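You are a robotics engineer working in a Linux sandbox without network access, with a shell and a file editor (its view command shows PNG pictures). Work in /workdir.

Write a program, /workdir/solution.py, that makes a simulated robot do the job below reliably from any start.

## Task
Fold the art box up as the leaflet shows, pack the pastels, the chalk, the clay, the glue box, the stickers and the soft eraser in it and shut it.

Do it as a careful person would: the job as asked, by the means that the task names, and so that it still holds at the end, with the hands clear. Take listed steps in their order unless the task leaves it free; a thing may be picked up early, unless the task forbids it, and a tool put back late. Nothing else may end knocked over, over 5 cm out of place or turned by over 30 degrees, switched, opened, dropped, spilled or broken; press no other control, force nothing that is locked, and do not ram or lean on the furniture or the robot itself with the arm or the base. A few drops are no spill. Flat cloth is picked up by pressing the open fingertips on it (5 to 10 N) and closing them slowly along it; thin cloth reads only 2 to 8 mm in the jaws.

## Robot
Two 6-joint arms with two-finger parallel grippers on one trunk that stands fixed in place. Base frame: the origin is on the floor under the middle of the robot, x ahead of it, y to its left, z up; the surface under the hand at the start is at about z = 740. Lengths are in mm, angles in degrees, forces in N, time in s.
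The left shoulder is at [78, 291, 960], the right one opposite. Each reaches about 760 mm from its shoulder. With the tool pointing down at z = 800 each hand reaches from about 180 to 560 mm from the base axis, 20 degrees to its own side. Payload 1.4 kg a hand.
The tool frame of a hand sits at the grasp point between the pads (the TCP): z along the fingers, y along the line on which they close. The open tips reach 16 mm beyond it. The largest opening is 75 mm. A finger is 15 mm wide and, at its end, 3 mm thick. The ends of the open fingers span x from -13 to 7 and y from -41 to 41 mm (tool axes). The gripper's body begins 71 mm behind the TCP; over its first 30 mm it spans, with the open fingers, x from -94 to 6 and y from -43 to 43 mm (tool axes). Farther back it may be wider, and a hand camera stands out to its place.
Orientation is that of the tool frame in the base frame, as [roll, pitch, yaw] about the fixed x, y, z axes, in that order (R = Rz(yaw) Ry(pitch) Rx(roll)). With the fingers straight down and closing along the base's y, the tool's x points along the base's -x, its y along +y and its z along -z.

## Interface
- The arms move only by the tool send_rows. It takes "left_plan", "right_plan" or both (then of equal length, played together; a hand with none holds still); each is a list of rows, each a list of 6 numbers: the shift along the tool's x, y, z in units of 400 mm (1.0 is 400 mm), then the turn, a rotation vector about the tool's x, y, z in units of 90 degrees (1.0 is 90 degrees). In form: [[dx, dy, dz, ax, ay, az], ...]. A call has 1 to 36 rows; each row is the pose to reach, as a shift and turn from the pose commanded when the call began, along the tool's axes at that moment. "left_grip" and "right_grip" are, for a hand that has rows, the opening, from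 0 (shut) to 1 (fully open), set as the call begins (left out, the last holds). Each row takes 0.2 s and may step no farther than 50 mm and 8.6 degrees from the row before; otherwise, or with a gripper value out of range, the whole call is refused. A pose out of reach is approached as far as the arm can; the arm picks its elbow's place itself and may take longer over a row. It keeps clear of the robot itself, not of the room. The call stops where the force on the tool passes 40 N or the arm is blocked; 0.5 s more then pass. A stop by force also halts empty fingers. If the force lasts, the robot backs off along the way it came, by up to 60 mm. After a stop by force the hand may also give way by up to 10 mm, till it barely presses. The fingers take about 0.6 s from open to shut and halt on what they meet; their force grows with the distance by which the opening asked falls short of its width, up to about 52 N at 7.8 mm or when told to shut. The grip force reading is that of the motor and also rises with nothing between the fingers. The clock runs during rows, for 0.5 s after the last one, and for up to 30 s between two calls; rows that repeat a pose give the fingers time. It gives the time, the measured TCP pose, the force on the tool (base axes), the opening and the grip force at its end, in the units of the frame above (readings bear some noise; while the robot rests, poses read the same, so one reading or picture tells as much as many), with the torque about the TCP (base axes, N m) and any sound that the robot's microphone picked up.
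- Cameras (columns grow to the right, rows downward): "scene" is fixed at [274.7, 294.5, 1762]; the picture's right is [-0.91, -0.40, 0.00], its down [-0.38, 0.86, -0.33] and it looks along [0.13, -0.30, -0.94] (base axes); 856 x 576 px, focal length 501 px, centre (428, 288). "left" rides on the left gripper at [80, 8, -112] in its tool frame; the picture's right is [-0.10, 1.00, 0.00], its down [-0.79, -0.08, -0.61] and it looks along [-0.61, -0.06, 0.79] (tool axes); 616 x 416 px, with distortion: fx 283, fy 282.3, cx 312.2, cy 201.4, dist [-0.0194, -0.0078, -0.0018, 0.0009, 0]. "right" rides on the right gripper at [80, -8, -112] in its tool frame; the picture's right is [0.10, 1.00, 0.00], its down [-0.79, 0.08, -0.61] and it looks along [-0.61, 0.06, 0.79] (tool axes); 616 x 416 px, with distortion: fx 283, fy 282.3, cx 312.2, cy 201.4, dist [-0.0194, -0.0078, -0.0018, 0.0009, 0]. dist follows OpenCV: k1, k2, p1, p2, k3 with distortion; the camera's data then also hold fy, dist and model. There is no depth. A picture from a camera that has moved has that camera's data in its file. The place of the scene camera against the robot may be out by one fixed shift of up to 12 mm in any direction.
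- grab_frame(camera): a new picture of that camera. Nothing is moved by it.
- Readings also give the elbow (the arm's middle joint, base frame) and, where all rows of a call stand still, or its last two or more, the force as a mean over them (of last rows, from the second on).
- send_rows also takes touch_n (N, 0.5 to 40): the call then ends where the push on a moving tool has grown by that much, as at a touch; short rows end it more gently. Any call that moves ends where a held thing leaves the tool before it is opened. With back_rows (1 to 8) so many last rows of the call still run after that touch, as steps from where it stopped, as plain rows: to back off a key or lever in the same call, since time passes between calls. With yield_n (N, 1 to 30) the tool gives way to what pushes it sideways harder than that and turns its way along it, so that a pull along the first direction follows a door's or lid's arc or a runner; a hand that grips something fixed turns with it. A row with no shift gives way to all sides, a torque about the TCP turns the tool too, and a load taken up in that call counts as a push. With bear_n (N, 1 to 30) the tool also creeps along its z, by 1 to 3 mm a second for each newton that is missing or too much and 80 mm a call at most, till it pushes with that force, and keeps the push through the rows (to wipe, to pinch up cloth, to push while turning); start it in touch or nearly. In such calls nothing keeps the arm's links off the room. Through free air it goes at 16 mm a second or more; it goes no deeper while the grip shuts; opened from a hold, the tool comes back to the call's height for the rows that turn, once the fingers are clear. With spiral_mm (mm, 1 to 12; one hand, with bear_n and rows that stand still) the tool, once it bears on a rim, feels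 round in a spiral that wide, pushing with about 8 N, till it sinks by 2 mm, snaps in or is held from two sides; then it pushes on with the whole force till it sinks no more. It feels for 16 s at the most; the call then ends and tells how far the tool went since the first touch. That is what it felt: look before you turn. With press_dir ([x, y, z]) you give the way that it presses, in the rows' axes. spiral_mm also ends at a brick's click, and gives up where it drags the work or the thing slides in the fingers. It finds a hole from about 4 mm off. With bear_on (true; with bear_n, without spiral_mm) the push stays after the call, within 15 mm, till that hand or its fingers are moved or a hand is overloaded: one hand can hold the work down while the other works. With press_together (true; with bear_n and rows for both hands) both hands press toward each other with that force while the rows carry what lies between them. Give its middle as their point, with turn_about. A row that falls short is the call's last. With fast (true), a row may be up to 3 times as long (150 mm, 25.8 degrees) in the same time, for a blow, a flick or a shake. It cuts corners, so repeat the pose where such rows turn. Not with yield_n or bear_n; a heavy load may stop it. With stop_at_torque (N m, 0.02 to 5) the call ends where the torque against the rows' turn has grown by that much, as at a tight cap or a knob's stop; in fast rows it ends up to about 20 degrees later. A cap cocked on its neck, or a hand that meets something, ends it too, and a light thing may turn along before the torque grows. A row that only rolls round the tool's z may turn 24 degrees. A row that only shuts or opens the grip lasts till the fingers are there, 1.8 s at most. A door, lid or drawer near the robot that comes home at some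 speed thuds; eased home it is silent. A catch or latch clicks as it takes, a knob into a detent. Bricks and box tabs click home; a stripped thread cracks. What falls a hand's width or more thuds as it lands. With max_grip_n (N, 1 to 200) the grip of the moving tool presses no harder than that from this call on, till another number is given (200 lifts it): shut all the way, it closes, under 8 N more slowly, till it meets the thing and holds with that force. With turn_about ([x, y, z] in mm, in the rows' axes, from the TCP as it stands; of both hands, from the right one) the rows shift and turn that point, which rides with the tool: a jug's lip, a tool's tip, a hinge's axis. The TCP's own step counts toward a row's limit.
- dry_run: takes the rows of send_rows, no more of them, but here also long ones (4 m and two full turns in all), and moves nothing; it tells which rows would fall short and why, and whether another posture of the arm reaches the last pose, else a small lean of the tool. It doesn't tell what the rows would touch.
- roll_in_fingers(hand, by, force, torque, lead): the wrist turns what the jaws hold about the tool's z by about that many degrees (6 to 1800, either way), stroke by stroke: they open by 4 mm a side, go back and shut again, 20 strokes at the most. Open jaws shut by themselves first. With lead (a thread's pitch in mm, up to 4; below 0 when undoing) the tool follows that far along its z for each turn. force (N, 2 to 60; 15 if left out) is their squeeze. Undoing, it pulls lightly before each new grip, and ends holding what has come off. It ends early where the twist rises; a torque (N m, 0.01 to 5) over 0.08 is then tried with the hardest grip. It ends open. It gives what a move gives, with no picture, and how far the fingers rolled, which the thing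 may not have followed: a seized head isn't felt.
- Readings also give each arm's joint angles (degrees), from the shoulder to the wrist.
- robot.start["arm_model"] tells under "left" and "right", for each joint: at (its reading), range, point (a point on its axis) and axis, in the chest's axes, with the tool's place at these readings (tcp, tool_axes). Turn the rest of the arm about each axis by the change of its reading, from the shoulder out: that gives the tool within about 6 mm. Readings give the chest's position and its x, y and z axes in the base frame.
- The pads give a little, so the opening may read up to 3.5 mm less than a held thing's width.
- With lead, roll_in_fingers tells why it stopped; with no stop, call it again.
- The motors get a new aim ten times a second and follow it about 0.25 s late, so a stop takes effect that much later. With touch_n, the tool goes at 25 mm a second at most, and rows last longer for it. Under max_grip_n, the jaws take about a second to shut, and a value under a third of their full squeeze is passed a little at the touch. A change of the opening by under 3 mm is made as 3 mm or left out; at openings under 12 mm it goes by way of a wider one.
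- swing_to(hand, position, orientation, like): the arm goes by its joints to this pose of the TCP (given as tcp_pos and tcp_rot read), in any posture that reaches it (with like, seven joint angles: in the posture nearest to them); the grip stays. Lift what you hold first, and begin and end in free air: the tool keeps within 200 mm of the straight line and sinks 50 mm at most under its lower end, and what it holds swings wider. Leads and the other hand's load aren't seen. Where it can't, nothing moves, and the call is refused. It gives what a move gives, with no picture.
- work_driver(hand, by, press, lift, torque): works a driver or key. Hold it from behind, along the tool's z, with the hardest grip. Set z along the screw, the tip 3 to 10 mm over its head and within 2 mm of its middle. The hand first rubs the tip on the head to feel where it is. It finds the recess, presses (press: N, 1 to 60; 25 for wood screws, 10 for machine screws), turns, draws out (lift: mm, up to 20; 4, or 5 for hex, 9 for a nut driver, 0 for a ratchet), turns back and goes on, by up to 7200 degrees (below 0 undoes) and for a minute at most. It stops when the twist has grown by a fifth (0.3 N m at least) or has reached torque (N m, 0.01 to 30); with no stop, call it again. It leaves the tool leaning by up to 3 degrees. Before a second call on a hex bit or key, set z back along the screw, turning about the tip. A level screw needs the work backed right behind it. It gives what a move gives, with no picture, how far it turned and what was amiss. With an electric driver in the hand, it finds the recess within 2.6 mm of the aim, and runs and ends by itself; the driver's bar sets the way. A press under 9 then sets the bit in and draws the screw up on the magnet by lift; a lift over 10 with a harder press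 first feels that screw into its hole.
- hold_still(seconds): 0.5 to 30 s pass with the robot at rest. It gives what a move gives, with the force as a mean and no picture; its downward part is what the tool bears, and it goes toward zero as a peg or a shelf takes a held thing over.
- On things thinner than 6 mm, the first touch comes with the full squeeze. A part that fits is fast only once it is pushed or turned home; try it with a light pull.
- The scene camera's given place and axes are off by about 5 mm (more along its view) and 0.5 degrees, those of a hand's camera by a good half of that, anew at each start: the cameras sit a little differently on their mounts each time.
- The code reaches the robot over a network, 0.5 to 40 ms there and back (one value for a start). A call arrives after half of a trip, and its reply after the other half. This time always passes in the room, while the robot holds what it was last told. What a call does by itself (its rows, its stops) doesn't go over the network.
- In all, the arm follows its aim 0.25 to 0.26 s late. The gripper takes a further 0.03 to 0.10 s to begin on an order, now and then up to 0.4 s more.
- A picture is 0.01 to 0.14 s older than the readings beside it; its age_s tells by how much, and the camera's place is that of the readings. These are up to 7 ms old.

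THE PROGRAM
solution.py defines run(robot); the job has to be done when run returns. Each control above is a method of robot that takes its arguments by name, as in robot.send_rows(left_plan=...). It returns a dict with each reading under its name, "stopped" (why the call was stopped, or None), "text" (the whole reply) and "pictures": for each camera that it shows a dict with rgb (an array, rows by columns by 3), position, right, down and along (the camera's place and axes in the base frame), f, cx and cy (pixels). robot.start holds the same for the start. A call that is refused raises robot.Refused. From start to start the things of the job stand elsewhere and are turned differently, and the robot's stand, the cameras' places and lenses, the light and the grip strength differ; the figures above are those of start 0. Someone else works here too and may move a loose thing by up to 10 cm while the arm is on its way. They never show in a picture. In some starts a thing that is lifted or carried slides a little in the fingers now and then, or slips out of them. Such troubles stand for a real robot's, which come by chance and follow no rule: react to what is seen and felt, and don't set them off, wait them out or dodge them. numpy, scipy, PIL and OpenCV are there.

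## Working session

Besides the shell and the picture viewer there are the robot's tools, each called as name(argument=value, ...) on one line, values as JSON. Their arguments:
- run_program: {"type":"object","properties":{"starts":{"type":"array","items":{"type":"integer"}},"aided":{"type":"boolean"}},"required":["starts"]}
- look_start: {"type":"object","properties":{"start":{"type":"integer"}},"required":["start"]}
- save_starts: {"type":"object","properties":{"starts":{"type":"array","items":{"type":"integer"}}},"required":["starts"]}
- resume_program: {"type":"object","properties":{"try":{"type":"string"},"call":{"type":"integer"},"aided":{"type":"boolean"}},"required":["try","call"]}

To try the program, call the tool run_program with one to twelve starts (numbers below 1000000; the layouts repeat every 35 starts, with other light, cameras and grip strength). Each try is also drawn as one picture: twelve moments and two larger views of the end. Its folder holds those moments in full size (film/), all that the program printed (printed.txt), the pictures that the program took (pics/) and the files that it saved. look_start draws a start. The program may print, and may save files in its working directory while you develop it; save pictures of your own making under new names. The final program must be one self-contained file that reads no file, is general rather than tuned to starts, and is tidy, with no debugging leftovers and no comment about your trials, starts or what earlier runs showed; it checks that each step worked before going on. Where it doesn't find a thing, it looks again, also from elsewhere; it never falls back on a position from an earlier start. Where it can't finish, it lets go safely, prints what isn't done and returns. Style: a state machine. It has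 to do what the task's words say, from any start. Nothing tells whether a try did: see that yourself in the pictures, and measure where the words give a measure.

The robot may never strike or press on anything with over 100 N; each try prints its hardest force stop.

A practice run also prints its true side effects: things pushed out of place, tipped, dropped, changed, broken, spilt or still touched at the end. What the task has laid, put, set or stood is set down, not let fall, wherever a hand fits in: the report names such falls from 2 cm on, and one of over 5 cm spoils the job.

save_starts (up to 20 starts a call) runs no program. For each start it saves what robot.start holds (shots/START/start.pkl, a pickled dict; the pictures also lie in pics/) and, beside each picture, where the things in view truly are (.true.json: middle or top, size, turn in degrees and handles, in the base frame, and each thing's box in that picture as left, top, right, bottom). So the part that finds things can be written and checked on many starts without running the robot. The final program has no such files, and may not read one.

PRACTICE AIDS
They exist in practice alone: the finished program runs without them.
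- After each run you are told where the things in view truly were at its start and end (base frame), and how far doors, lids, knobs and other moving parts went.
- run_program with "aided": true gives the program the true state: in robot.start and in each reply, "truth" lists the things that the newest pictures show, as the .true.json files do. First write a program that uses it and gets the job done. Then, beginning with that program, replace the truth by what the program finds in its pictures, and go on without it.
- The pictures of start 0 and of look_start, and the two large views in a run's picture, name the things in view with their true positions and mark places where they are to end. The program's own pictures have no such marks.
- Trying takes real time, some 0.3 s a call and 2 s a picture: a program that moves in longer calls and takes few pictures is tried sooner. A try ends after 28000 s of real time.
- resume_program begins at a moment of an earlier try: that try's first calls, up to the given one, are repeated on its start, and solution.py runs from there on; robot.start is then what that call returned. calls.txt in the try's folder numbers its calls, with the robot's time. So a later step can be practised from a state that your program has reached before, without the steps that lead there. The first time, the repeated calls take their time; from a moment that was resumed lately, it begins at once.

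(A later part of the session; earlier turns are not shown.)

View /tmp/a.png

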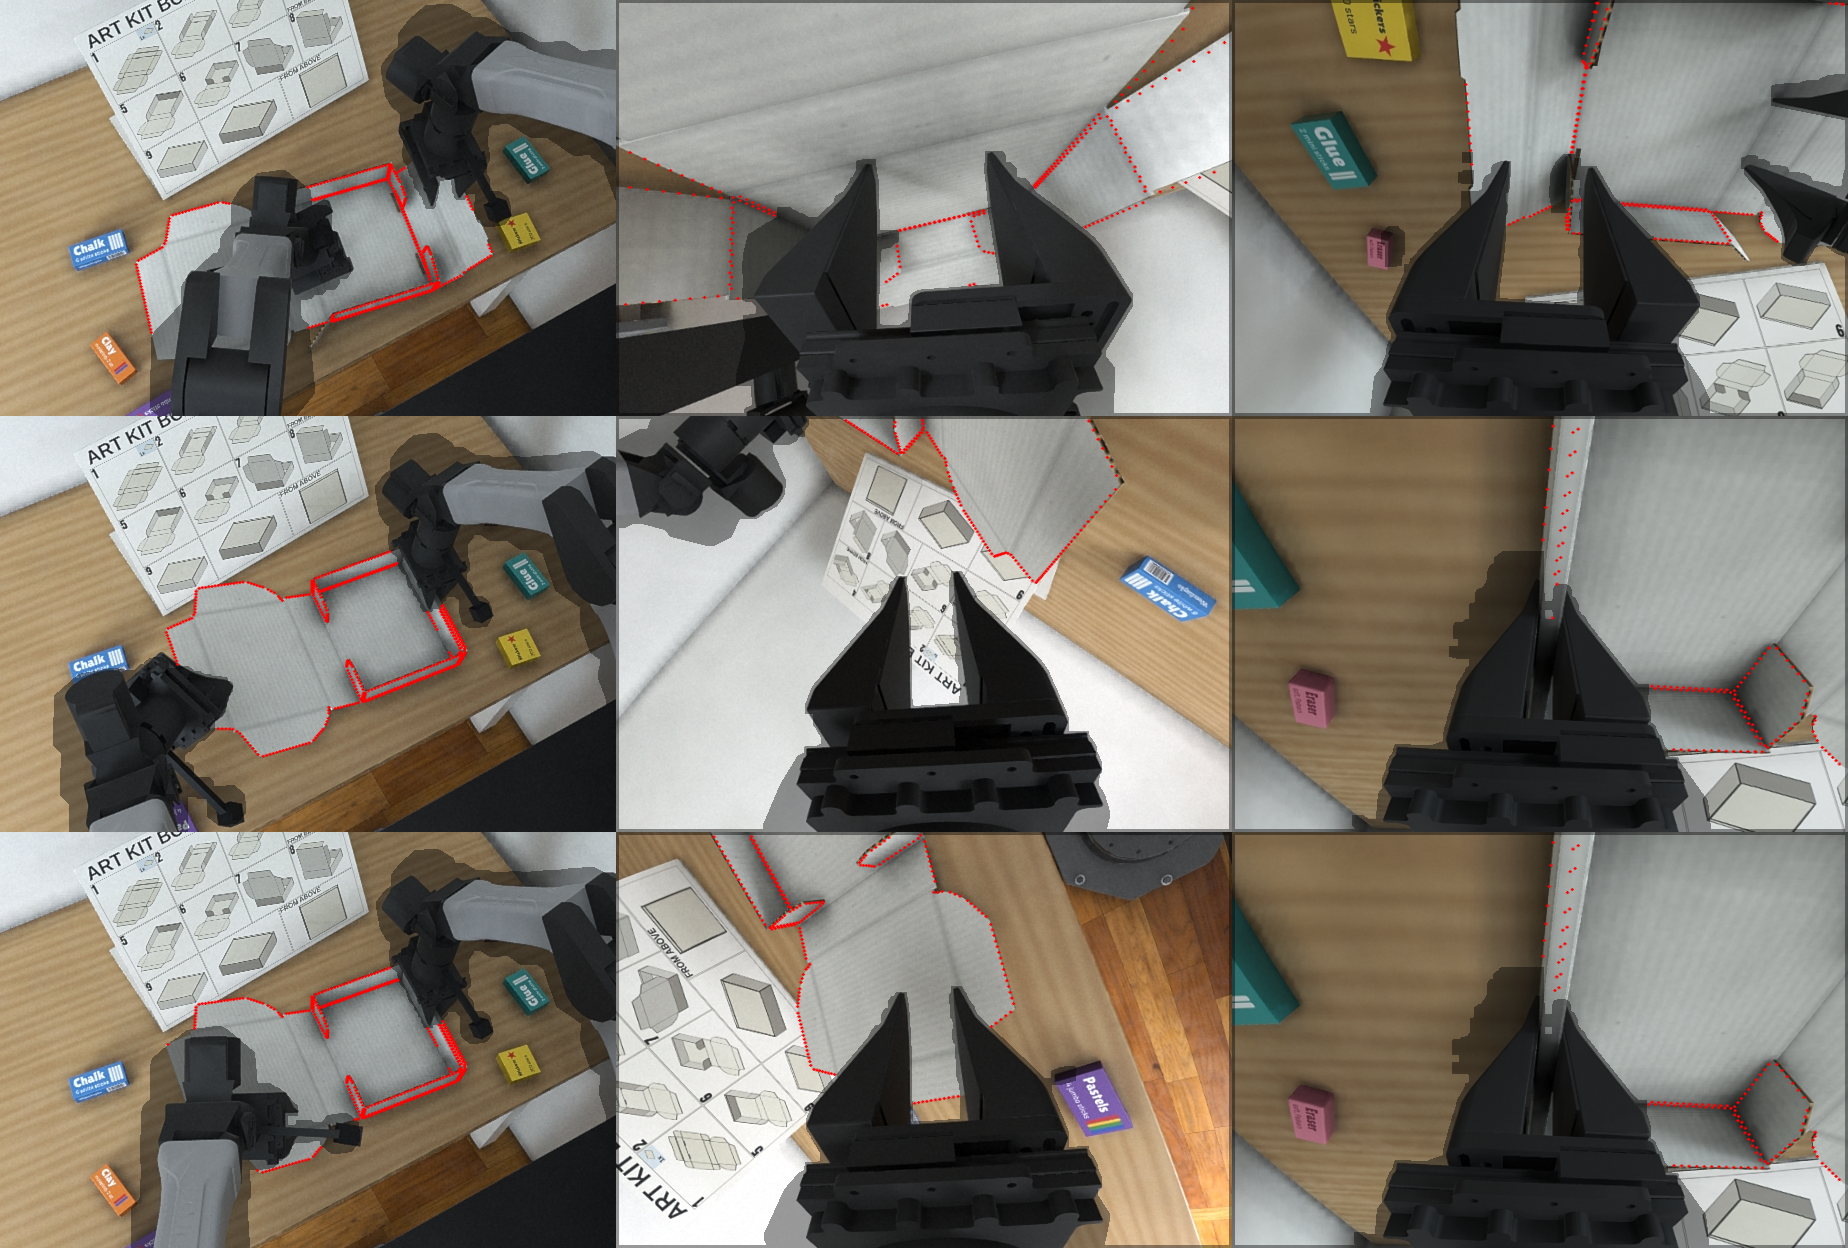

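```bash
cd /workdir; ls; ls src dev; wc -l src/*.py dev/*.py; ls runs | tail -5
```

```text
dev
pics
runs
shots
solution.py
src
start0
dev:
__pycache__
base.py
c1.py
coll.py
core.py
e1.py
e2.py
e3.py
e4.py
e5.py
e6.py
e7.py
geo.py
harness.py
harness2.py
job.py
lib.py
mk.py
mk2.py
mock.py
mot.py
ov.py
rec.py
shots.py
show.py
t1.py
t10.py
t11.py
t12.py
t13.py
t14.py
t15.py
t16.py
t2.py
t3.py
t4.py
t5.py
t6.py
t7.py
t8.py
t9.py
top.py
top2.py
v1.py
v2.py
v3.py
v4.py
v5.py

src:
a_math.py
b_arm.py
c_box.py
d_view.py
e_track.py
e_where.py
f_body.py
h_moves.py
i_survey.py
j_job.py
   113 src/a_math.py
    99 src/b_arm.py
    91 src/c_box.py
   106 src/d_view.py
   197 src/e_track.py
   184 src/e_where.py
   202 src/f_body.py
   156 src/h_moves.py
    60 src/i_survey.py
   248 src/j_job.py
    63 dev/base.py
    24 dev/c1.py
    13 dev/coll.py
   109 dev/core.py
    27 dev/e1.py
    20 dev/e2.py
    13 dev/e3.py
    31 dev/e4.py
    19 dev/e5.py
    15 dev/e6.py
    11 dev/e7.py
    49 dev/geo.py
    68 dev/harness.py
    98 dev/harness2.py
   138 dev/job.py
     4 dev/lib.py
    20 dev/mk.py
    25 dev/mk2.py
    30 dev/mock.py
    73 dev/mot.py
    18 dev/ov.py
    23 dev/rec.py
     8 dev/shots.py
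    13 dev/show.py
     9 dev/t1.py
    23 dev/t10.py
    10 dev/t11.py
     9 dev/t12.py
    24 dev/t13.py
     6 dev/t14.py
    46 dev/t15.py
    19 dev/t16.py
    29 dev/t2.py
    74 dev/t3.py
    43 dev/t4.py
    14 dev/t5.py
    15 dev/t6.py
    16 dev/t7.py
    16 dev/t8.py
    13 dev/t9.py
    16 dev/top.py
    14 dev/top2.py
    23 dev/v1.py
    10 dev/v2.py
     8 dev/v3.py
    14 dev/v4.py
    23 dev/v5.py
  2842 total
036_start25
037_start25
038_start14
038_start25
038_start8
```

```bash
cd /workdir; cat src/a_math.py src/b_arm.py src/c_box.py
```

```text
"""Folds the art box from its flat blank, packs six things in it and shuts it.

Lengths are in mm, angles in degrees and forces in N. A pose is a 4 x 4 matrix.
"""
import itertools
import math
from collections import namedtuple

import cv2
import numpy as np
from scipy import ndimage, optimize
from scipy.spatial.transform import Rotation

# ---------------------------------------------------------------- geometry

DOWN = np.array([0.0, 0.0, -1.0])


def sin(angle):
    return np.sin(np.radians(angle))


def cos(angle):
    return np.cos(np.radians(angle))


def unit(v):
    v = np.asarray(v, float)
    return v / np.linalg.norm(v, axis=-1, keepdims=True)


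def rotv(v):
    """The rotation matrix of a rotation vector in radians."""
    return cv2.Rodrigues(np.asarray(v, float))[0]


def logr(R):
    return Rotation.from_matrix(R).as_rotvec()


def Rx(angle):
    return rotv([math.radians(angle), 0, 0])


def Ry(angle):
    return rotv([0, math.radians(angle), 0])


def Rz(angle):
    return rotv([0, 0, math.radians(angle)])


def pose(p=(0, 0, 0), R=np.eye(3)):
    T = np.eye(4)
    T[:3, :3], T[:3, 3] = R, p
    return T


def inv(T):
    return pose(-T[:3, :3].T @ T[:3, 3], T[:3, :3].T)


def app(T, points):
    return np.asarray(points, float) @ T[:3, :3].T + T[:3, 3]


def up(T, height):
    return pose([0, 0, height]) @ T


def about(point, R):
    """The motion that turns by R about a point."""
    return pose(point, R) @ pose(-np.asarray(point, float))


def aim(z, x):
    """The orientation with this z axis and its x axis as near as can be to x."""
    z = unit(z)
    x = unit(np.asarray(x, float) - z * np.dot(x, z))
    return np.c_[x, np.cross(z, x), z]


def blend(A, B, part):
    return pose(A[:3, 3] + part * (B[:3, 3] - A[:3, 3]), A[:3, :3] @ rotv(part * logr(A[:3, :3].T @ B[:3, :3])))


def gap(A, B):
    """The distance and the angle between two poses."""
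    trace = np.trace(A[:3, :3].T @ B[:3, :3])
    return np.array([np.linalg.norm(A[:3, 3] - B[:3, 3]), math.degrees(math.acos(np.clip((trace - 1) / 2, -1, 1)))])


def yaw_of(T):
    return math.degrees(math.atan2(T[1, 0], T[0, 0]))


def wrap(angle, period=360):
    return (angle + period / 2) % period - period / 2


def outside(outline, points):
    """How far each point lies outside a convex outline; below 0 inside it."""
    sides = np.roll(outline, -1, 0) - outline
    rel = points[..., None, :2] - outline
    turns = sides[:, 0] * rel[..., 1] - sides[:, 1] * rel[..., 0]
    inside = (turns >= 0).all(-1) | (turns <= 0).all(-1)
    along = np.clip((rel * sides).sum(-1) / (sides * sides).sum(1), 0, 1)
    nearest = np.linalg.norm(rel - along[..., None] * sides, axis=-1).min(-1)
    return np.where(inside, -nearest, nearest)


def rectangle(length, width):
    return np.array([(-1, -1), (1, -1), (1, 1), (-1, 1)]) * [length / 2, width / 2]


# ---------------------------------------------------------------- the arms

JOINTS = [0, 1, 3, 4, 5, 6]  # where the six joints stand among the seven readings
LIMITS = np.array([[-148, 173], [-88, 118], [2, 175], [-88, 88], [2, 178], [-118, 118.0]])
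STIFFNESS = np.array([80, 80, 80, 10, 10, 10.0])  # N m per radian
SHOULDER, UPPER_ARM, FOREARM, WRIST_LINK, FOREARM_BEND = 20.0, 264.0, 252.2, 74.1, 13.76
WRIST = np.array([-44.1, 0, -166.2])  # the wrist's centre in the tool frame
TIP = np.array([0, 0, 14.0])  # the fingertips in the tool frame
TRUNK = np.array([[-110, -455, 825.0], [155, 455, 890.0]])  # the slab that carries both arms
FINGER_BALLS = 28


def tip_at(point, R, offset=TIP):
    """The tool pose that puts a point of the tool at a point in the room."""
    return pose(np.asarray(point, float) - R @ np.asarray(offset, float), R)


class Kinematics:
    """One arm in closed form. Every method also takes stacks of postures or poses."""

    def __init__(self, side):
        self.sign = 1 if side == 'right' else -1
        self.base = np.array([60, -300.0 * self.sign, 960])

    def chain(self, q):
        """The tool's pose, a point on each joint's axis and the axes."""
        q1, q2, q3, q4, q5, q6 = np.moveaxis(np.asarray(q, float)[..., None], -2, 0)
        upward = np.zeros_like(q1) + [0, 0, 1.0]
        out = cos(q1) * [1, 0, 0] + self.sign * sin(q1) * [0, 1, 0]
        across = np.cross(upward, out)

        def way(pitch):
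            return out * sin(pitch) + upward * cos(pitch)

        shoulder = self.base + SHOULDER * out
        elbow = shoulder + UPPER_ARM * way(q2)
        forearm = elbow + FOREARM * way(q2 + q3 - FOREARM_BEND)
        link, swivel = way(q2 + q3 + q4), way(q2 + q3 + q4 + 90)
        wrist = forearm + WRIST_LINK * link
        z = link * sin(q5) + self.sign * across * cos(q5)
        x = swivel * cos(q6) + self.sign * np.cross(z, swivel) * sin(q6)
        T = np.zeros(z.shape[:-1] + (4, 4))
        T[..., :3, :3] = np.stack([x, np.cross(z, x), z], -1)
        T[..., :3, 3] = wrist - T[..., :3, :3] @ WRIST
        T[..., 3, 3] = 1
        points = np.stack([self.base + 0 * out, shoulder, elbow, forearm, wrist, wrist], -2)
        axes = np.stack([self.sign * upward, across, across, across, self.sign * swivel, self.sign * z], -2)
        return T, points, axes

    def forward(self, q):
        return self.chain(q)[0]

    def inverse(self, T):
        """The joint angles for a tool pose and their least distance from a limit; below 0 it is out of reach."""
        T = np.asarray(T)
        wx, wy, wz = np.moveaxis(T[..., :3, :3] @ WRIST + T[..., :3, 3] - self.base, -1, 0)
        bearing = np.arctan2(wy, wx)
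        c, s = np.cos(bearing), np.sin(bearing)
        (x0, x1, x2), (z0, z1, z2) = [(c * T[..., 0, k] + s * T[..., 1, k], c * T[..., 1, k] - s * T[..., 0, k],
                                       T[..., 2, k]) for k in (0, 2)]
        pitch = np.arctan2(z0, z2) % (2 * np.pi)
        cp, sp = np.cos(pitch), np.sin(pitch)
        reach, height = np.hypot(wx, wy) - SHOULDER - WRIST_LINK * sp, wz - WRIST_LINK * cp
        span = np.hypot(reach, height)
        bend = np.arccos(np.clip((span ** 2 - UPPER_ARM ** 2 - FOREARM ** 2) / (2 * UPPER_ARM * FOREARM), -1, 1))
        q2 = np.arctan2(reach, height) - np.arctan2(FOREARM * np.sin(bend), UPPER_ARM + FOREARM * np.cos(bend))
        q3 = bend + math.radians(FOREARM_BEND)
        q5 = np.arccos(np.clip(self.sign * z1, -1, 1))
        q6 = np.arctan2(self.sign * (x1 * (z2 * cp + z0 * sp) - z1 * (x0 * sp + x2 * cp)), x0 * cp - x2 * sp)
        q = np.degrees(np.stack([self.sign * bearing, q2, q3, pitch - q2 - q3, q5, q6], -1))
        slack = np.minimum(q - LIMITS[:, 0], LIMITS[:, 1] - q).min(-1)
        return q, np.minimum(slack, (UPPER_ARM + FOREARM - 4 - span) / 2)

    def hand(self, opening):
        """Balls (x, y, z, radius) that fill the hand, in the tool frame; the fingers come first."""
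        layers = ((10, (-5, 3), 3), (0, (-13, 1), 4.5), (-15, (-24, -12, 0), 6.5),
                  (-32, (-36, -19, -3), 10), (-50, (-50, -29, -8), 14), (-61, (-80,), 11))
        balls = [(x, side * (opening / 2 + r), z, r) for side in (-1, 1) for z, xs, r in layers for x in xs]
        balls += [(x, y, -84, 20) for x in (-76, -44, -12) for y in (-26, 0, 26)]
        balls += [(-44, 0, z, 36) for z in (-125, -160, -185)]
        balls += [(x, -self.sign * y, z, r) for x, y, z, r in ((80, 8, -112, 19), (45, 5, -118, 9), (15, 2, -124, 9))]
        return np.array(balls, float)

    def balls(self, q, opening):
        """The centres of the balls that fill the hand and the arm, and their radii."""
        T, points, axes = self.chain(q)
        hand = self.hand(opening)
        _, _, elbow, forearm, wrist, _ = np.moveaxis(points, -2, 0)
        shoulder, back = points[..., 1, :], -self.sign * axes[..., 4, :]
        over = unit(np.cross(forearm - elbow, axes[..., 2, :]))
        links = [(forearm + (elbow - forearm) * part + over * rise, r) for part, rise, r in
                 ((0, 0, 42), (0.2, 12, 36), (0.4, 24, 36), (0.6, 36, 38), (0.8, 48, 42), (1, 20, 55))]
        links += [(wrist + back * 55, 38), (forearm + back * 45, 34)]
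        links += [(elbow + (shoulder - elbow) * part, 42) for part in (0.3, 0.6)]
        centres = hand[:, :3] @ np.swapaxes(T[..., :3, :3], -1, -2) + T[..., None, :3, 3]
        centres = np.concatenate([centres, np.stack([p for p, _ in links], -2)], -2)
        return centres, np.r_[hand[:, 3], [r for _, r in links]]


# ---------------------------------------------------------------- the box

TABLE, CARD = 740.0, 2.8
Panel = namedtuple('Panel', 'parent hinge heading outline')


def strip(length, width, end_width=None):
    end_width = end_width or width
    return np.array([(0, -width / 2), (length, -end_width / 2), (length, end_width / 2), (0, width / 2)])


def flipped(outline):
    return outline[::-1] * [1, -1]


EAR = np.array([(0, -23.2), (59.9, -23.2), (59.9, 14.5), (39.9, 24.5), (0, 24.5)])
WING = np.array([(0, -75.5), (12.9, -71.8), (27.9, -56.4), (44.6, -26.8), (44.6, 57.8), (0, 75.3)])

# The box's frame lies in the middle of its floor, x across the box and y toward the lid. A panel's frame lies in
# the middle of its crease, u away from the crease, v along it and n toward the inside. Hinge and heading place the
# crease on the parent. The near side is the one toward the robot.
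PANELS = {
    'floor': Panel(None, (0, 0), 0, rectangle(203, 173.2)),
    'far': Panel('floor', (101.5, 0), 0, strip(52.8, 166.4)),
    'near': Panel('floor', (-101.5, 0), 180, strip(52.8, 166.4)),
    'far_front_ear': Panel('far', (26.4, -83.2), -90, EAR),
    'far_back_ear': Panel('far', (26.4, 83.2), 90, flipped(EAR)),
    'near_front_ear': Panel('near', (26.4, 83.2), 90, flipped(EAR)),
    'near_back_ear': Panel('near', (26.4, -83.2), -90, EAR),
    'front': Panel('floor', (0, -86.6), -90, strip(53.1, 203)),
    'top': Panel('front', (53.1, 0), 0, strip(6.8, 198)),
    'inner': Panel('top', (6.8, 0), 0, strip(50.1, 197.2, 191.4)),
    'back': Panel('floor', (0, 86.6), 90, strip(53.1, 203)),
    'lid': Panel('back', (53.1, 0), 0, strip(163.1, 194.2)),
    'flap': Panel('lid', (163.1, 0), 0, strip(45, 184.4, 160.6)),
    'far_wing': Panel('lid', (81.5, -97.1), -90, WING),
    'near_wing': Panel('lid', (81.5, 97.1), 90, flipped(WING)),
}


class Box:
    """Where the box's floor is and how far each crease is folded."""

    def __init__(self, floor, angles=()):
        self.floor = floor
        self.angles = {**dict.fromkeys(list(PANELS)[1:], 0.0), **dict(angles)}
        self.frames = {'floor': floor}

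    def but(self, floor=None, **angles):
        return Box(self.floor if floor is None else floor, {**self.angles, **angles})

    def __getitem__(self, name):
        """The pose of a panel."""
        if name not in self.frames:
            panel = PANELS[name]
            self.frames[name] = self[panel.parent] @ pose([*panel.hinge, 0], Rz(panel.heading) @ Ry(-self.angles[name]))
        return self.frames[name]

    def corners(self, name):
        outline = PANELS[name].outline
        return app(self[name], np.c_[outline, np.zeros(len(outline))])

    def room(self, centres, radii, skip=()):
        """The distance of each ball from the nearest panel, as far as it is under 40 mm."""
        room = np.full(centres.shape[:-1], 40.0)
        radii = np.broadcast_to(radii, room.shape)
        for name, panel in PANELS.items():
            if name not in skip:
                local = app(inv(self[name]), centres)
                low, high = panel.outline.min(0), panel.outline.max(0)
                near = np.linalg.norm(local - np.clip(local, [*low, 0], [*high, 0]), axis=-1) - radii < 40
                local = local[near]
                distance = np.hypot(np.maximum(outside(panel.outline, local), 0), local[:, 2])
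                room[near] = np.minimum(room[near], distance - radii[near] - CARD / 2)
        return room


def on_table(x, y, yaw):
    """The pose of the box's floor lying on the table."""
    return pose([x, y, TABLE + CARD / 2], Rz(yaw))


def pinch(u, v, slant, camera):
    """A grip in a panel's frame: the fingertips at (u, v), the hand leaning from u toward v by slant.

    The hand's camera is on the side of v with camera = 1 and on the other with -1.
    """
    c, s = cos(slant), sin(slant)
    return tip_at([u, v, 0], aim([-c, -s, 0], [-s * camera, c * camera, 0]))
```

```bash
cd /workdir; cat src/d_view.py src/e_track.py
```

```text
# ---------------------------------------------------------------- pictures

# A hue is (log red / green, log blue / green). All but the wood's own are taken relative to the table's wood.
WOOD_HUE, CARD_HUE = np.array([0.21, -0.34]), np.array([-0.2, 0.29])


def twist(v):
    """The motion of a small shift and a turn in degrees."""
    return pose(v[:3], rotv(np.radians(v[3:])))


def untwist(T):
    return np.r_[T[:3, 3], np.degrees(logr(T[:3, :3]))]


def sample(image, pixels):
    """An image's values at a grid of places between its pixels."""
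    return cv2.remap(image, pixels.astype(np.float32), None, cv2.INTER_LINEAR, borderMode=cv2.BORDER_CONSTANT)


class Camera:
    """A camera, what its given place is off by, and the hue that wood has in its pictures."""

    def __init__(self, name, arm=None):
        self.name, self.arm, self.mount, self.wood = name, arm, np.zeros(6), None
        self.wobble = np.repeat([1.5, 0.35] if arm else [0.7, 0.05], 3)  # how far off a single picture may be


class View:
    """A picture, the pose that it was taken from, and which of its pixels are not hidden by the robot."""

    def __init__(self, camera, picture, balls):
        self.camera, self.q = camera, camera.arm and camera.arm.q
        self.given = pose(picture['position'], aim(picture['along'], picture['right']))
        self.focal = np.array([picture['f'], picture.get('fy', picture['f'])])
        self.centre, self.distortion = np.array([picture['cx'], picture['cy']]), picture.get('dist', np.zeros(5))
        self.pose = self.expected()
        rgb = picture['rgb'].astype(np.float32)
        self.blue = cv2.GaussianBlur(rgb[..., 2], (0, 0), 0.7)
        red, self.light, blue = cv2.split(np.log(cv2.GaussianBlur(rgb, (0, 0), 1) + 4))
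        self.hue = cv2.merge([red - self.light, blue - self.light])
        self.free = self.clear_of(*balls)
        if camera.wood is None:
            camera.wood, hues = WOOD_HUE, self.hue[::3, ::3][self.free[::3, ::3] > 0]
            for radius in (0.15, 0.12, 0.1, 0.08, 0.06):
                near = hues[np.linalg.norm(hues - camera.wood, axis=1) < radius]
                camera.wood = np.median(near, 0) if len(near) else camera.wood
        self.hue -= camera.wood
        self.card, self.wood = self.like(CARD_HUE, 0.3), self.like((0, 0), 0.15)
        self.light -= np.median(np.r_[self.light[::4, ::4][self.wood[::4, ::4] > 0.9], 4.8])
        self.lit_card = self.card * np.clip(self.light / 0.15 + 1, 0, 1)

    def expected(self, offsets=None, mount=None):
        """The camera's pose by the calibration."""
        arm, T = self.camera.arm, self.given @ twist(self.camera.mount if mount is None else mount)
        if arm is None:
            return T
        return arm.kin.forward(self.q + (arm.offsets if offsets is None else offsets)) @ inv(arm.kin.forward(self.q)) @ T

    def like(self, hue, reach):
        """For each pixel 1 if it has this hue, falling to 0 at reach from it."""
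        return np.clip(1.5 - 1.5 * cv2.magnitude(*cv2.split(self.hue - np.float32(hue))) / reach, 0, 1)

    def project(self, points):
        """The pixels of points; far outside the picture for what is behind the camera."""
        x, y, z = np.moveaxis(app(inv(self.pose), points), -1, 0)
        x, y = np.where(z > 20, x / np.maximum(z, 20), 9), y / np.maximum(z, 20)
        k1, k2, p1, p2, k3 = self.distortion
        r = np.minimum(x * x + y * y, 3)
        gain = 1 + r * (k1 + r * (k2 + r * k3))
        bent = x * gain + 2 * p1 * x * y + p2 * (r + 2 * x * x), y * gain + p1 * (r + 2 * y * y) + 2 * p2 * x * y
        return np.stack(bent, -1) * self.focal + self.centre

    def clear_of(self, centres, radii):
        """1 for the pixels that show neither these balls, nor the dark parts next to them, nor the trunk."""
        hidden = np.zeros(self.blue.shape, np.uint8)
        hulls = self.project(centres[:, None] + np.where(radii > 30, 1.3 * radii, radii)[:, None, None] * SPHERE)
        for hull in hulls[app(inv(self.pose), centres)[:, 2] - radii > 20]:
            cv2.fillConvexPoly(hidden, cv2.convexHull(hull.astype(np.int32)), 1)
        if self.camera.arm:
            dark = self.light < np.median(self.light[hidden > 0]) + 0.45
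            hidden |= cv2.morphologyEx(cv2.dilate(hidden, np.ones((61, 61))) & dark, cv2.MORPH_OPEN, np.ones((5, 5)))
        slab = self.project(np.array(list(itertools.product(*TRUNK.T))))
        if np.abs(slab).max() < 2000:
            cv2.fillConvexPoly(hidden, cv2.convexHull(slab.astype(np.int32)), 1)
        hidden = cv2.morphologyEx(hidden, cv2.MORPH_CLOSE, np.ones((13, 13)))
        return cv2.erode(1 - hidden, np.ones((7, 7)), borderValue=0).astype(np.float32)

    def steps_across(self, pixels, normals, radius, outline=False):
        """How strong an edge of card there is at each whole pixel within radius along each normal.

        With outline, only edges count that have something else than card beyond them.
        """
        line = pixels[:, None] + np.arange(-radius - 4, radius + 5)[:, None] * normals[:, None]
        along = normals[:, None, ::-1] * [1.5, -1.5]
        blue = (sample(self.blue, line - along) + sample(self.blue, line) + sample(self.blue, line + along)) / 3
        card, free = sample(self.card, line), sample(self.free, line)
        drop = (blue[:, 2:-4] - blue[:, 4:-2]) / (np.maximum(blue[:, :-6], blue[:, 6:]) + 10)
        if outline:
            drop = np.maximum(drop, 0) * np.clip(1.3 - card[:, 6:], 0, 1)
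        return np.maximum(drop, -0.7 * drop) * card[:, :-6] * free[:, :-6] * free[:, 6:]


SPHERE = unit([p for p in itertools.product((-1, 0, 1), repeat=3) if any(p)])


# ---------------------------------------------------------------- fitting the box to pictures

NAMES = list(PANELS)


def lineage(name):
    """A panel and those that it hangs on."""
    return [name] + (lineage(PANELS[name].parent) if PANELS[name].parent else [])


def rim_points():
    """Points round each panel: its number, their place and outward way, and the panel whose crease they lie on."""
    flat, rows = Box(np.eye(4)), []
    for number, (name, panel) in enumerate(PANELS.items()):
        for a, b in zip(panel.outline, np.roll(panel.outline, -1, 0)):
            length = np.linalg.norm(b - a)
            count, outward = int(length / 5.5), unit(b - a)[::-1] * [1, -1]
            for part in (np.arange(count) + 0.5) / max(count, 1):
                place = a + (b - a) * (2 + part * (length - 4)) / length
                beyond, crease = app(flat[name], [*place + 0.5 * outward, 0]), 0
                for other, neighbour in PANELS.items():
                    joined = neighbour.parent == name or panel.parent == other
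                    if joined and outside(neighbour.outline, app(inv(flat[other]), beyond)) < 0:
                        crease = max(number, NAMES.index(other))
                if name != 'inner' or outward[0] < 0.9 or not 36 < abs(place[1]) < 78:  # the tabs are left out
                    rows.append((number, *place, 0, *outward, 0, crease))
    rows = np.array(rows)
    return rows[:, 0].astype(int), rows[:, 1:4], rows[:, 4:7], rows[:, 7].astype(int)


def half_planes(outline):
    outward = unit(np.roll(outline, -1, 0) - outline)[:, ::-1] * [1, -1]
    return np.resize(np.c_[outward, (outward * outline).sum(1)], (6, 3))


RIM_PANEL, RIM_PLACE, RIM_OUTWARD, RIM_CREASE = rim_points()
HALF_PLANES = np.array([half_planes(panel.outline) for panel in PANELS.values()])
CARRIES = {name: np.array([name in lineage(other) for other in NAMES]) for name in NAMES}
Edges = namedtuple('Edges', 'panel points pixels normals')


def visible_edges(box, view, panels=CARRIES['floor']):
    """The points on the rims of these panels that the picture should show as edges."""
    frames, eye = np.array([box[name] for name in NAMES]), view.pose[:3, 3]
    folded = np.array([True] + [abs(box.angles[name]) > 25 for name in NAMES[1:]])
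    eyes = np.einsum('kij,ki->kj', frames[:, :3, :3], eye - frames[:, :3, 3])
    chosen = folded[RIM_CREASE] & panels[RIM_PANEL]
    panel = RIM_PANEL[chosen]
    R, face = frames[panel, :3, :3], np.sign(eyes[panel, 2:]) * [0, 0, CARD / 2]
    points = np.einsum('nij,nj->ni', R, RIM_PLACE[chosen] + face) + frames[panel, :3, 3]
    outward = np.einsum('nij,nj->ni', R, RIM_OUTWARD[chosen])
    pixels = view.project(points)
    along = view.project(points + np.cross(outward, R[:, :, 2])) - pixels
    normals = unit(along[:, ::-1] * [1, -1] + 1e-9)
    normals *= np.sign((normals * (view.project(points + outward) - pixels)).sum(1, keepdims=True))
    seen = sample(view.free, np.r_[pixels, [[-9, -9]]][None])[0, :-1] > 0.5
    seen &= np.abs(eyes[panel, 2]) > 0.08 * np.linalg.norm(points - eye, axis=1)
    panel, points, pixels, normals = panel[seen], points[seen], pixels[seen], normals[seen]
    local = (points - frames[:, None, :3, 3]) @ frames[:, :3, :3]
    behind = local[..., 2] * np.sign(eyes[:, 2:]) < -0.5
    part = np.where(behind, local[..., 2], 0) / np.where(behind, local[..., 2] - eyes[:, 2:], 1)
    crossing = local[..., :2] + part[..., None] * (eyes[:, None, :2] - local[..., :2])
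    covered = (crossing @ np.swapaxes(HALF_PLANES[..., :2], 1, 2) - HALF_PLANES[:, None, :, 2]).max(-1) < 1.5
    seen = ~(behind & covered).any(0)
    return Edges(panel[seen], points[seen], pixels[seen], normals[seen])


def support(box, views, panels=CARRIES['floor'], radius=2):
    """How many points of these panels' rims lie on edges in the pictures, and how many should."""
    found = count = 0
    for view in views:
        edges = visible_edges(box, view, panels)
        if len(edges.panel):
            strength = view.steps_across(edges.pixels, edges.normals, radius).max(1)
            found, count = found + (strength ** 2 / (strength ** 2 + 0.06 ** 2)).sum(), count + len(strength)
    return found, count


def match(view, edges, radius, outline=False):
    """How far along its normal each point is from the likeliest edge, and how sure that edge is."""
    strength = view.steps_across(edges.pixels, edges.normals, radius, outline)
    before, here, after = strength[:, :-2], strength[:, 1:-1], strength[:, 2:]
    sure = here ** 2 / (here ** 2 + 0.08 ** 2) * (here >= before) * (here > after)
    best = np.argmax(sure * np.exp(-0.7 * (np.arange(-radius, radius + 1) / radius) ** 2), 1)
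    before, here, after, sure = (a[np.arange(len(best)), best] for a in (before, here, after, sure))
    return best - radius + 0.5 * (before - after) / np.minimum(before - 2 * here + after, -1e-6) * (sure > 0), sure


def rates(view, edges, T):
    """How fast each point moves along its normal as it is shifted along and turned about the axes of T."""
    shifts = np.stack([((view.project(edges.points + 0.1 * axis) - edges.pixels) * edges.normals).sum(1) / 0.1
                       for axis in T[:3, :3].T], 1)
    return np.c_[shifts, np.radians(np.cross(app(inv(T), edges.points), shifts))]


Fit = namedtuple('Fit', 'box spread information')


def refine(box, views, spread, radii, wobble=None, panels=CARRIES['floor'], outline=False):
    """Moves the box, its creases and the views till the edges agree.

    spread gives how far off the floor (six values) and each crease may be, and the fit tells what is left of that.
    """
    creases = [name for name in spread if name != 'floor']
    first = 6 + len(creases)
    sigmas = np.r_[spread.get('floor', np.full(6, 1e-3)), [spread[name] for name in creases],
                   np.ravel([view.camera.wobble if wobble is None else wobble for view in views])]
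    prior, moved, information = np.diag(1 / sigmas ** 2), np.zeros(len(sigmas)), 0
    for radius in radii:
        slopes, errors, weights = [np.zeros((0, len(sigmas)))], [[]], [[]]
        for k, view in enumerate(views):
            edges = visible_edges(box, view, panels)
            if len(edges.panel):
                slope = np.zeros((len(edges.panel), len(sigmas)))
                slope[:, :6] = rates(view, edges, box.floor)
                for j, name in enumerate(creases):
                    slope[:, 6 + j] = -rates(view, edges, box[name])[:, 4] * CARRIES[name][edges.panel]
                slope[:, first + 6 * k:first + 6 * k + 6] = -rates(view, edges, view.pose)
                error, sure = match(view, edges, radius, outline)
                slopes, errors, weights = slopes + [slope], errors + [error], weights + [sure]
        slope, error, weight = np.vstack(slopes), np.concatenate(errors), np.concatenate(weights)
        step = np.zeros(len(sigmas))
        for scale in np.geomspace(radius, max(radius / 5, 0.7), 6):
            trust = weight / (1 + ((error - slope @ step) / scale) ** 2) ** 1.5 / (2 + scale ** 2)
            information = slope.T @ (slope * trust[:, None])
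            step = np.linalg.solve(information + prior, slope.T @ (trust * error) - prior @ moved)
        moved += step
        box = box.but(box.floor @ twist(step[:6]), **{name: box.angles[name] + step[6 + j] for j, name in enumerate(creases)})
        for view, shift in zip(views, step[first:].reshape(-1, 6)):
            view.pose = view.pose @ twist(shift)
    left = np.sqrt(np.diag(np.linalg.inv(information + prior)))
    return Fit(box, {'floor': left[:6], **dict(zip(creases, left[6:]))}, information)


def seek(box, views, ranges):
    """The box with some creases at those of their angles in ranges that the pictures bear out best."""
    panels = np.any([CARRIES[name] for name in ranges], 0)

    def score(candidate):
        found, count = support(candidate, views, panels, radius=4)
        return found - 0.55 * count - 0.1 * sum(abs(candidate.angles[name] - box.angles[name]) for name in ranges)

    return max((box.but(**dict(zip(ranges, angles))) for angles in itertools.product(*ranges.values())), key=score)


def swivel(box, view, most):
    """The turn of a view's camera that best puts card within the flat blank's outline and wood beyond it, and its score."""
    frames = np.array([box[name] for name in NAMES])[RIM_PANEL]
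    inner, outer = (np.einsum('nij,nj->ni', frames[:, :3, :3], RIM_PLACE + way * RIM_OUTWARD) + frames[:, :3, 3]
                    for way in (-10, 10))
    rim = np.flatnonzero(box.room(outer, 0) > 4)[::2]
    angles = np.array(list(itertools.product(np.linspace(-most, most, 13), repeat=3)))
    turns = Rotation.from_rotvec(angles, degrees=True).as_matrix()
    evidence = cv2.GaussianBlur((view.lit_card - view.wood) * view.free, (0, 0), 2)
    inner, outer = (sample(evidence, view.project(app(view.pose, app(inv(view.pose), points[rim]) @ turns)))
                    for points in (inner, outer))
    scores = (np.minimum(inner, -outer) + np.minimum(inner, 0)).sum(1) - 3 * ((angles / most) ** 2).sum(1)
    return pose(R=turns[scores.argmax()]), scores.max()


def calibrate(box, views, doubt):
    """Fits the arms' joint offsets, the cameras' mounts and the flat blank's place to pictures of the blank.

    doubt is how many degrees off the views may be.
    """
    sightings = []
    for view in views:
        view.pose = view.expected()
        view.pose = view.pose @ swivel(box, view, doubt)[0]
        fit = refine(box, [view], {}, (20, 14, 9, 6, 4, 2, 2), np.repeat([20, 3], 3), outline=True)
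        found, count = support(box, [view], radius=1)
        if found > max(25, 0.65 * count):
            spread = np.linalg.inv(fit.information[6:, 6:] + 1e-4 * np.eye(6)) + np.diag(view.camera.wobble ** 2) / 2
            sightings.append((view, inv(box.floor) @ view.pose, np.linalg.cholesky(np.linalg.inv(spread)).T))
    cameras = list(dict.fromkeys(view.camera for view in views))
    sigmas = np.ravel([np.repeat([2, 0.3, 2], [3, 3, 6]) if camera.arm else np.repeat([8, 0.5, 1], [3, 3, 6])
                       for camera in cameras])

    def unpack(x):
        return on_table(*x[:3]), dict(zip(cameras, x[3:].reshape(-1, 2, 6)))

    def misses(x):
        floor, values = unpack(x)
        rows = [root @ untwist(inv(floor @ seen) @ view.expected(*values[view.camera][::-1])) for view, seen, root in sightings]
        return np.concatenate([row / (1 + row @ row / 30) ** 0.35 for row in rows] + [x[3:] / sigmas, (x[:3] - start[:3]) / 50])

    start = np.r_[box.floor[:2, 3], yaw_of(box.floor),
                  np.ravel([(camera.mount, camera.arm.offsets if camera.arm else np.zeros(6)) for camera in cameras])]
    floor, values = unpack(optimize.least_squares(misses, start, max_nfev=12).x)
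    for camera, (camera.mount, offsets) in values.items():
        if camera.arm:
            camera.arm.offsets = offsets
    for view in views:
        view.pose = view.expected()
    return box.but(floor), [view for view, _, _ in sightings]
```

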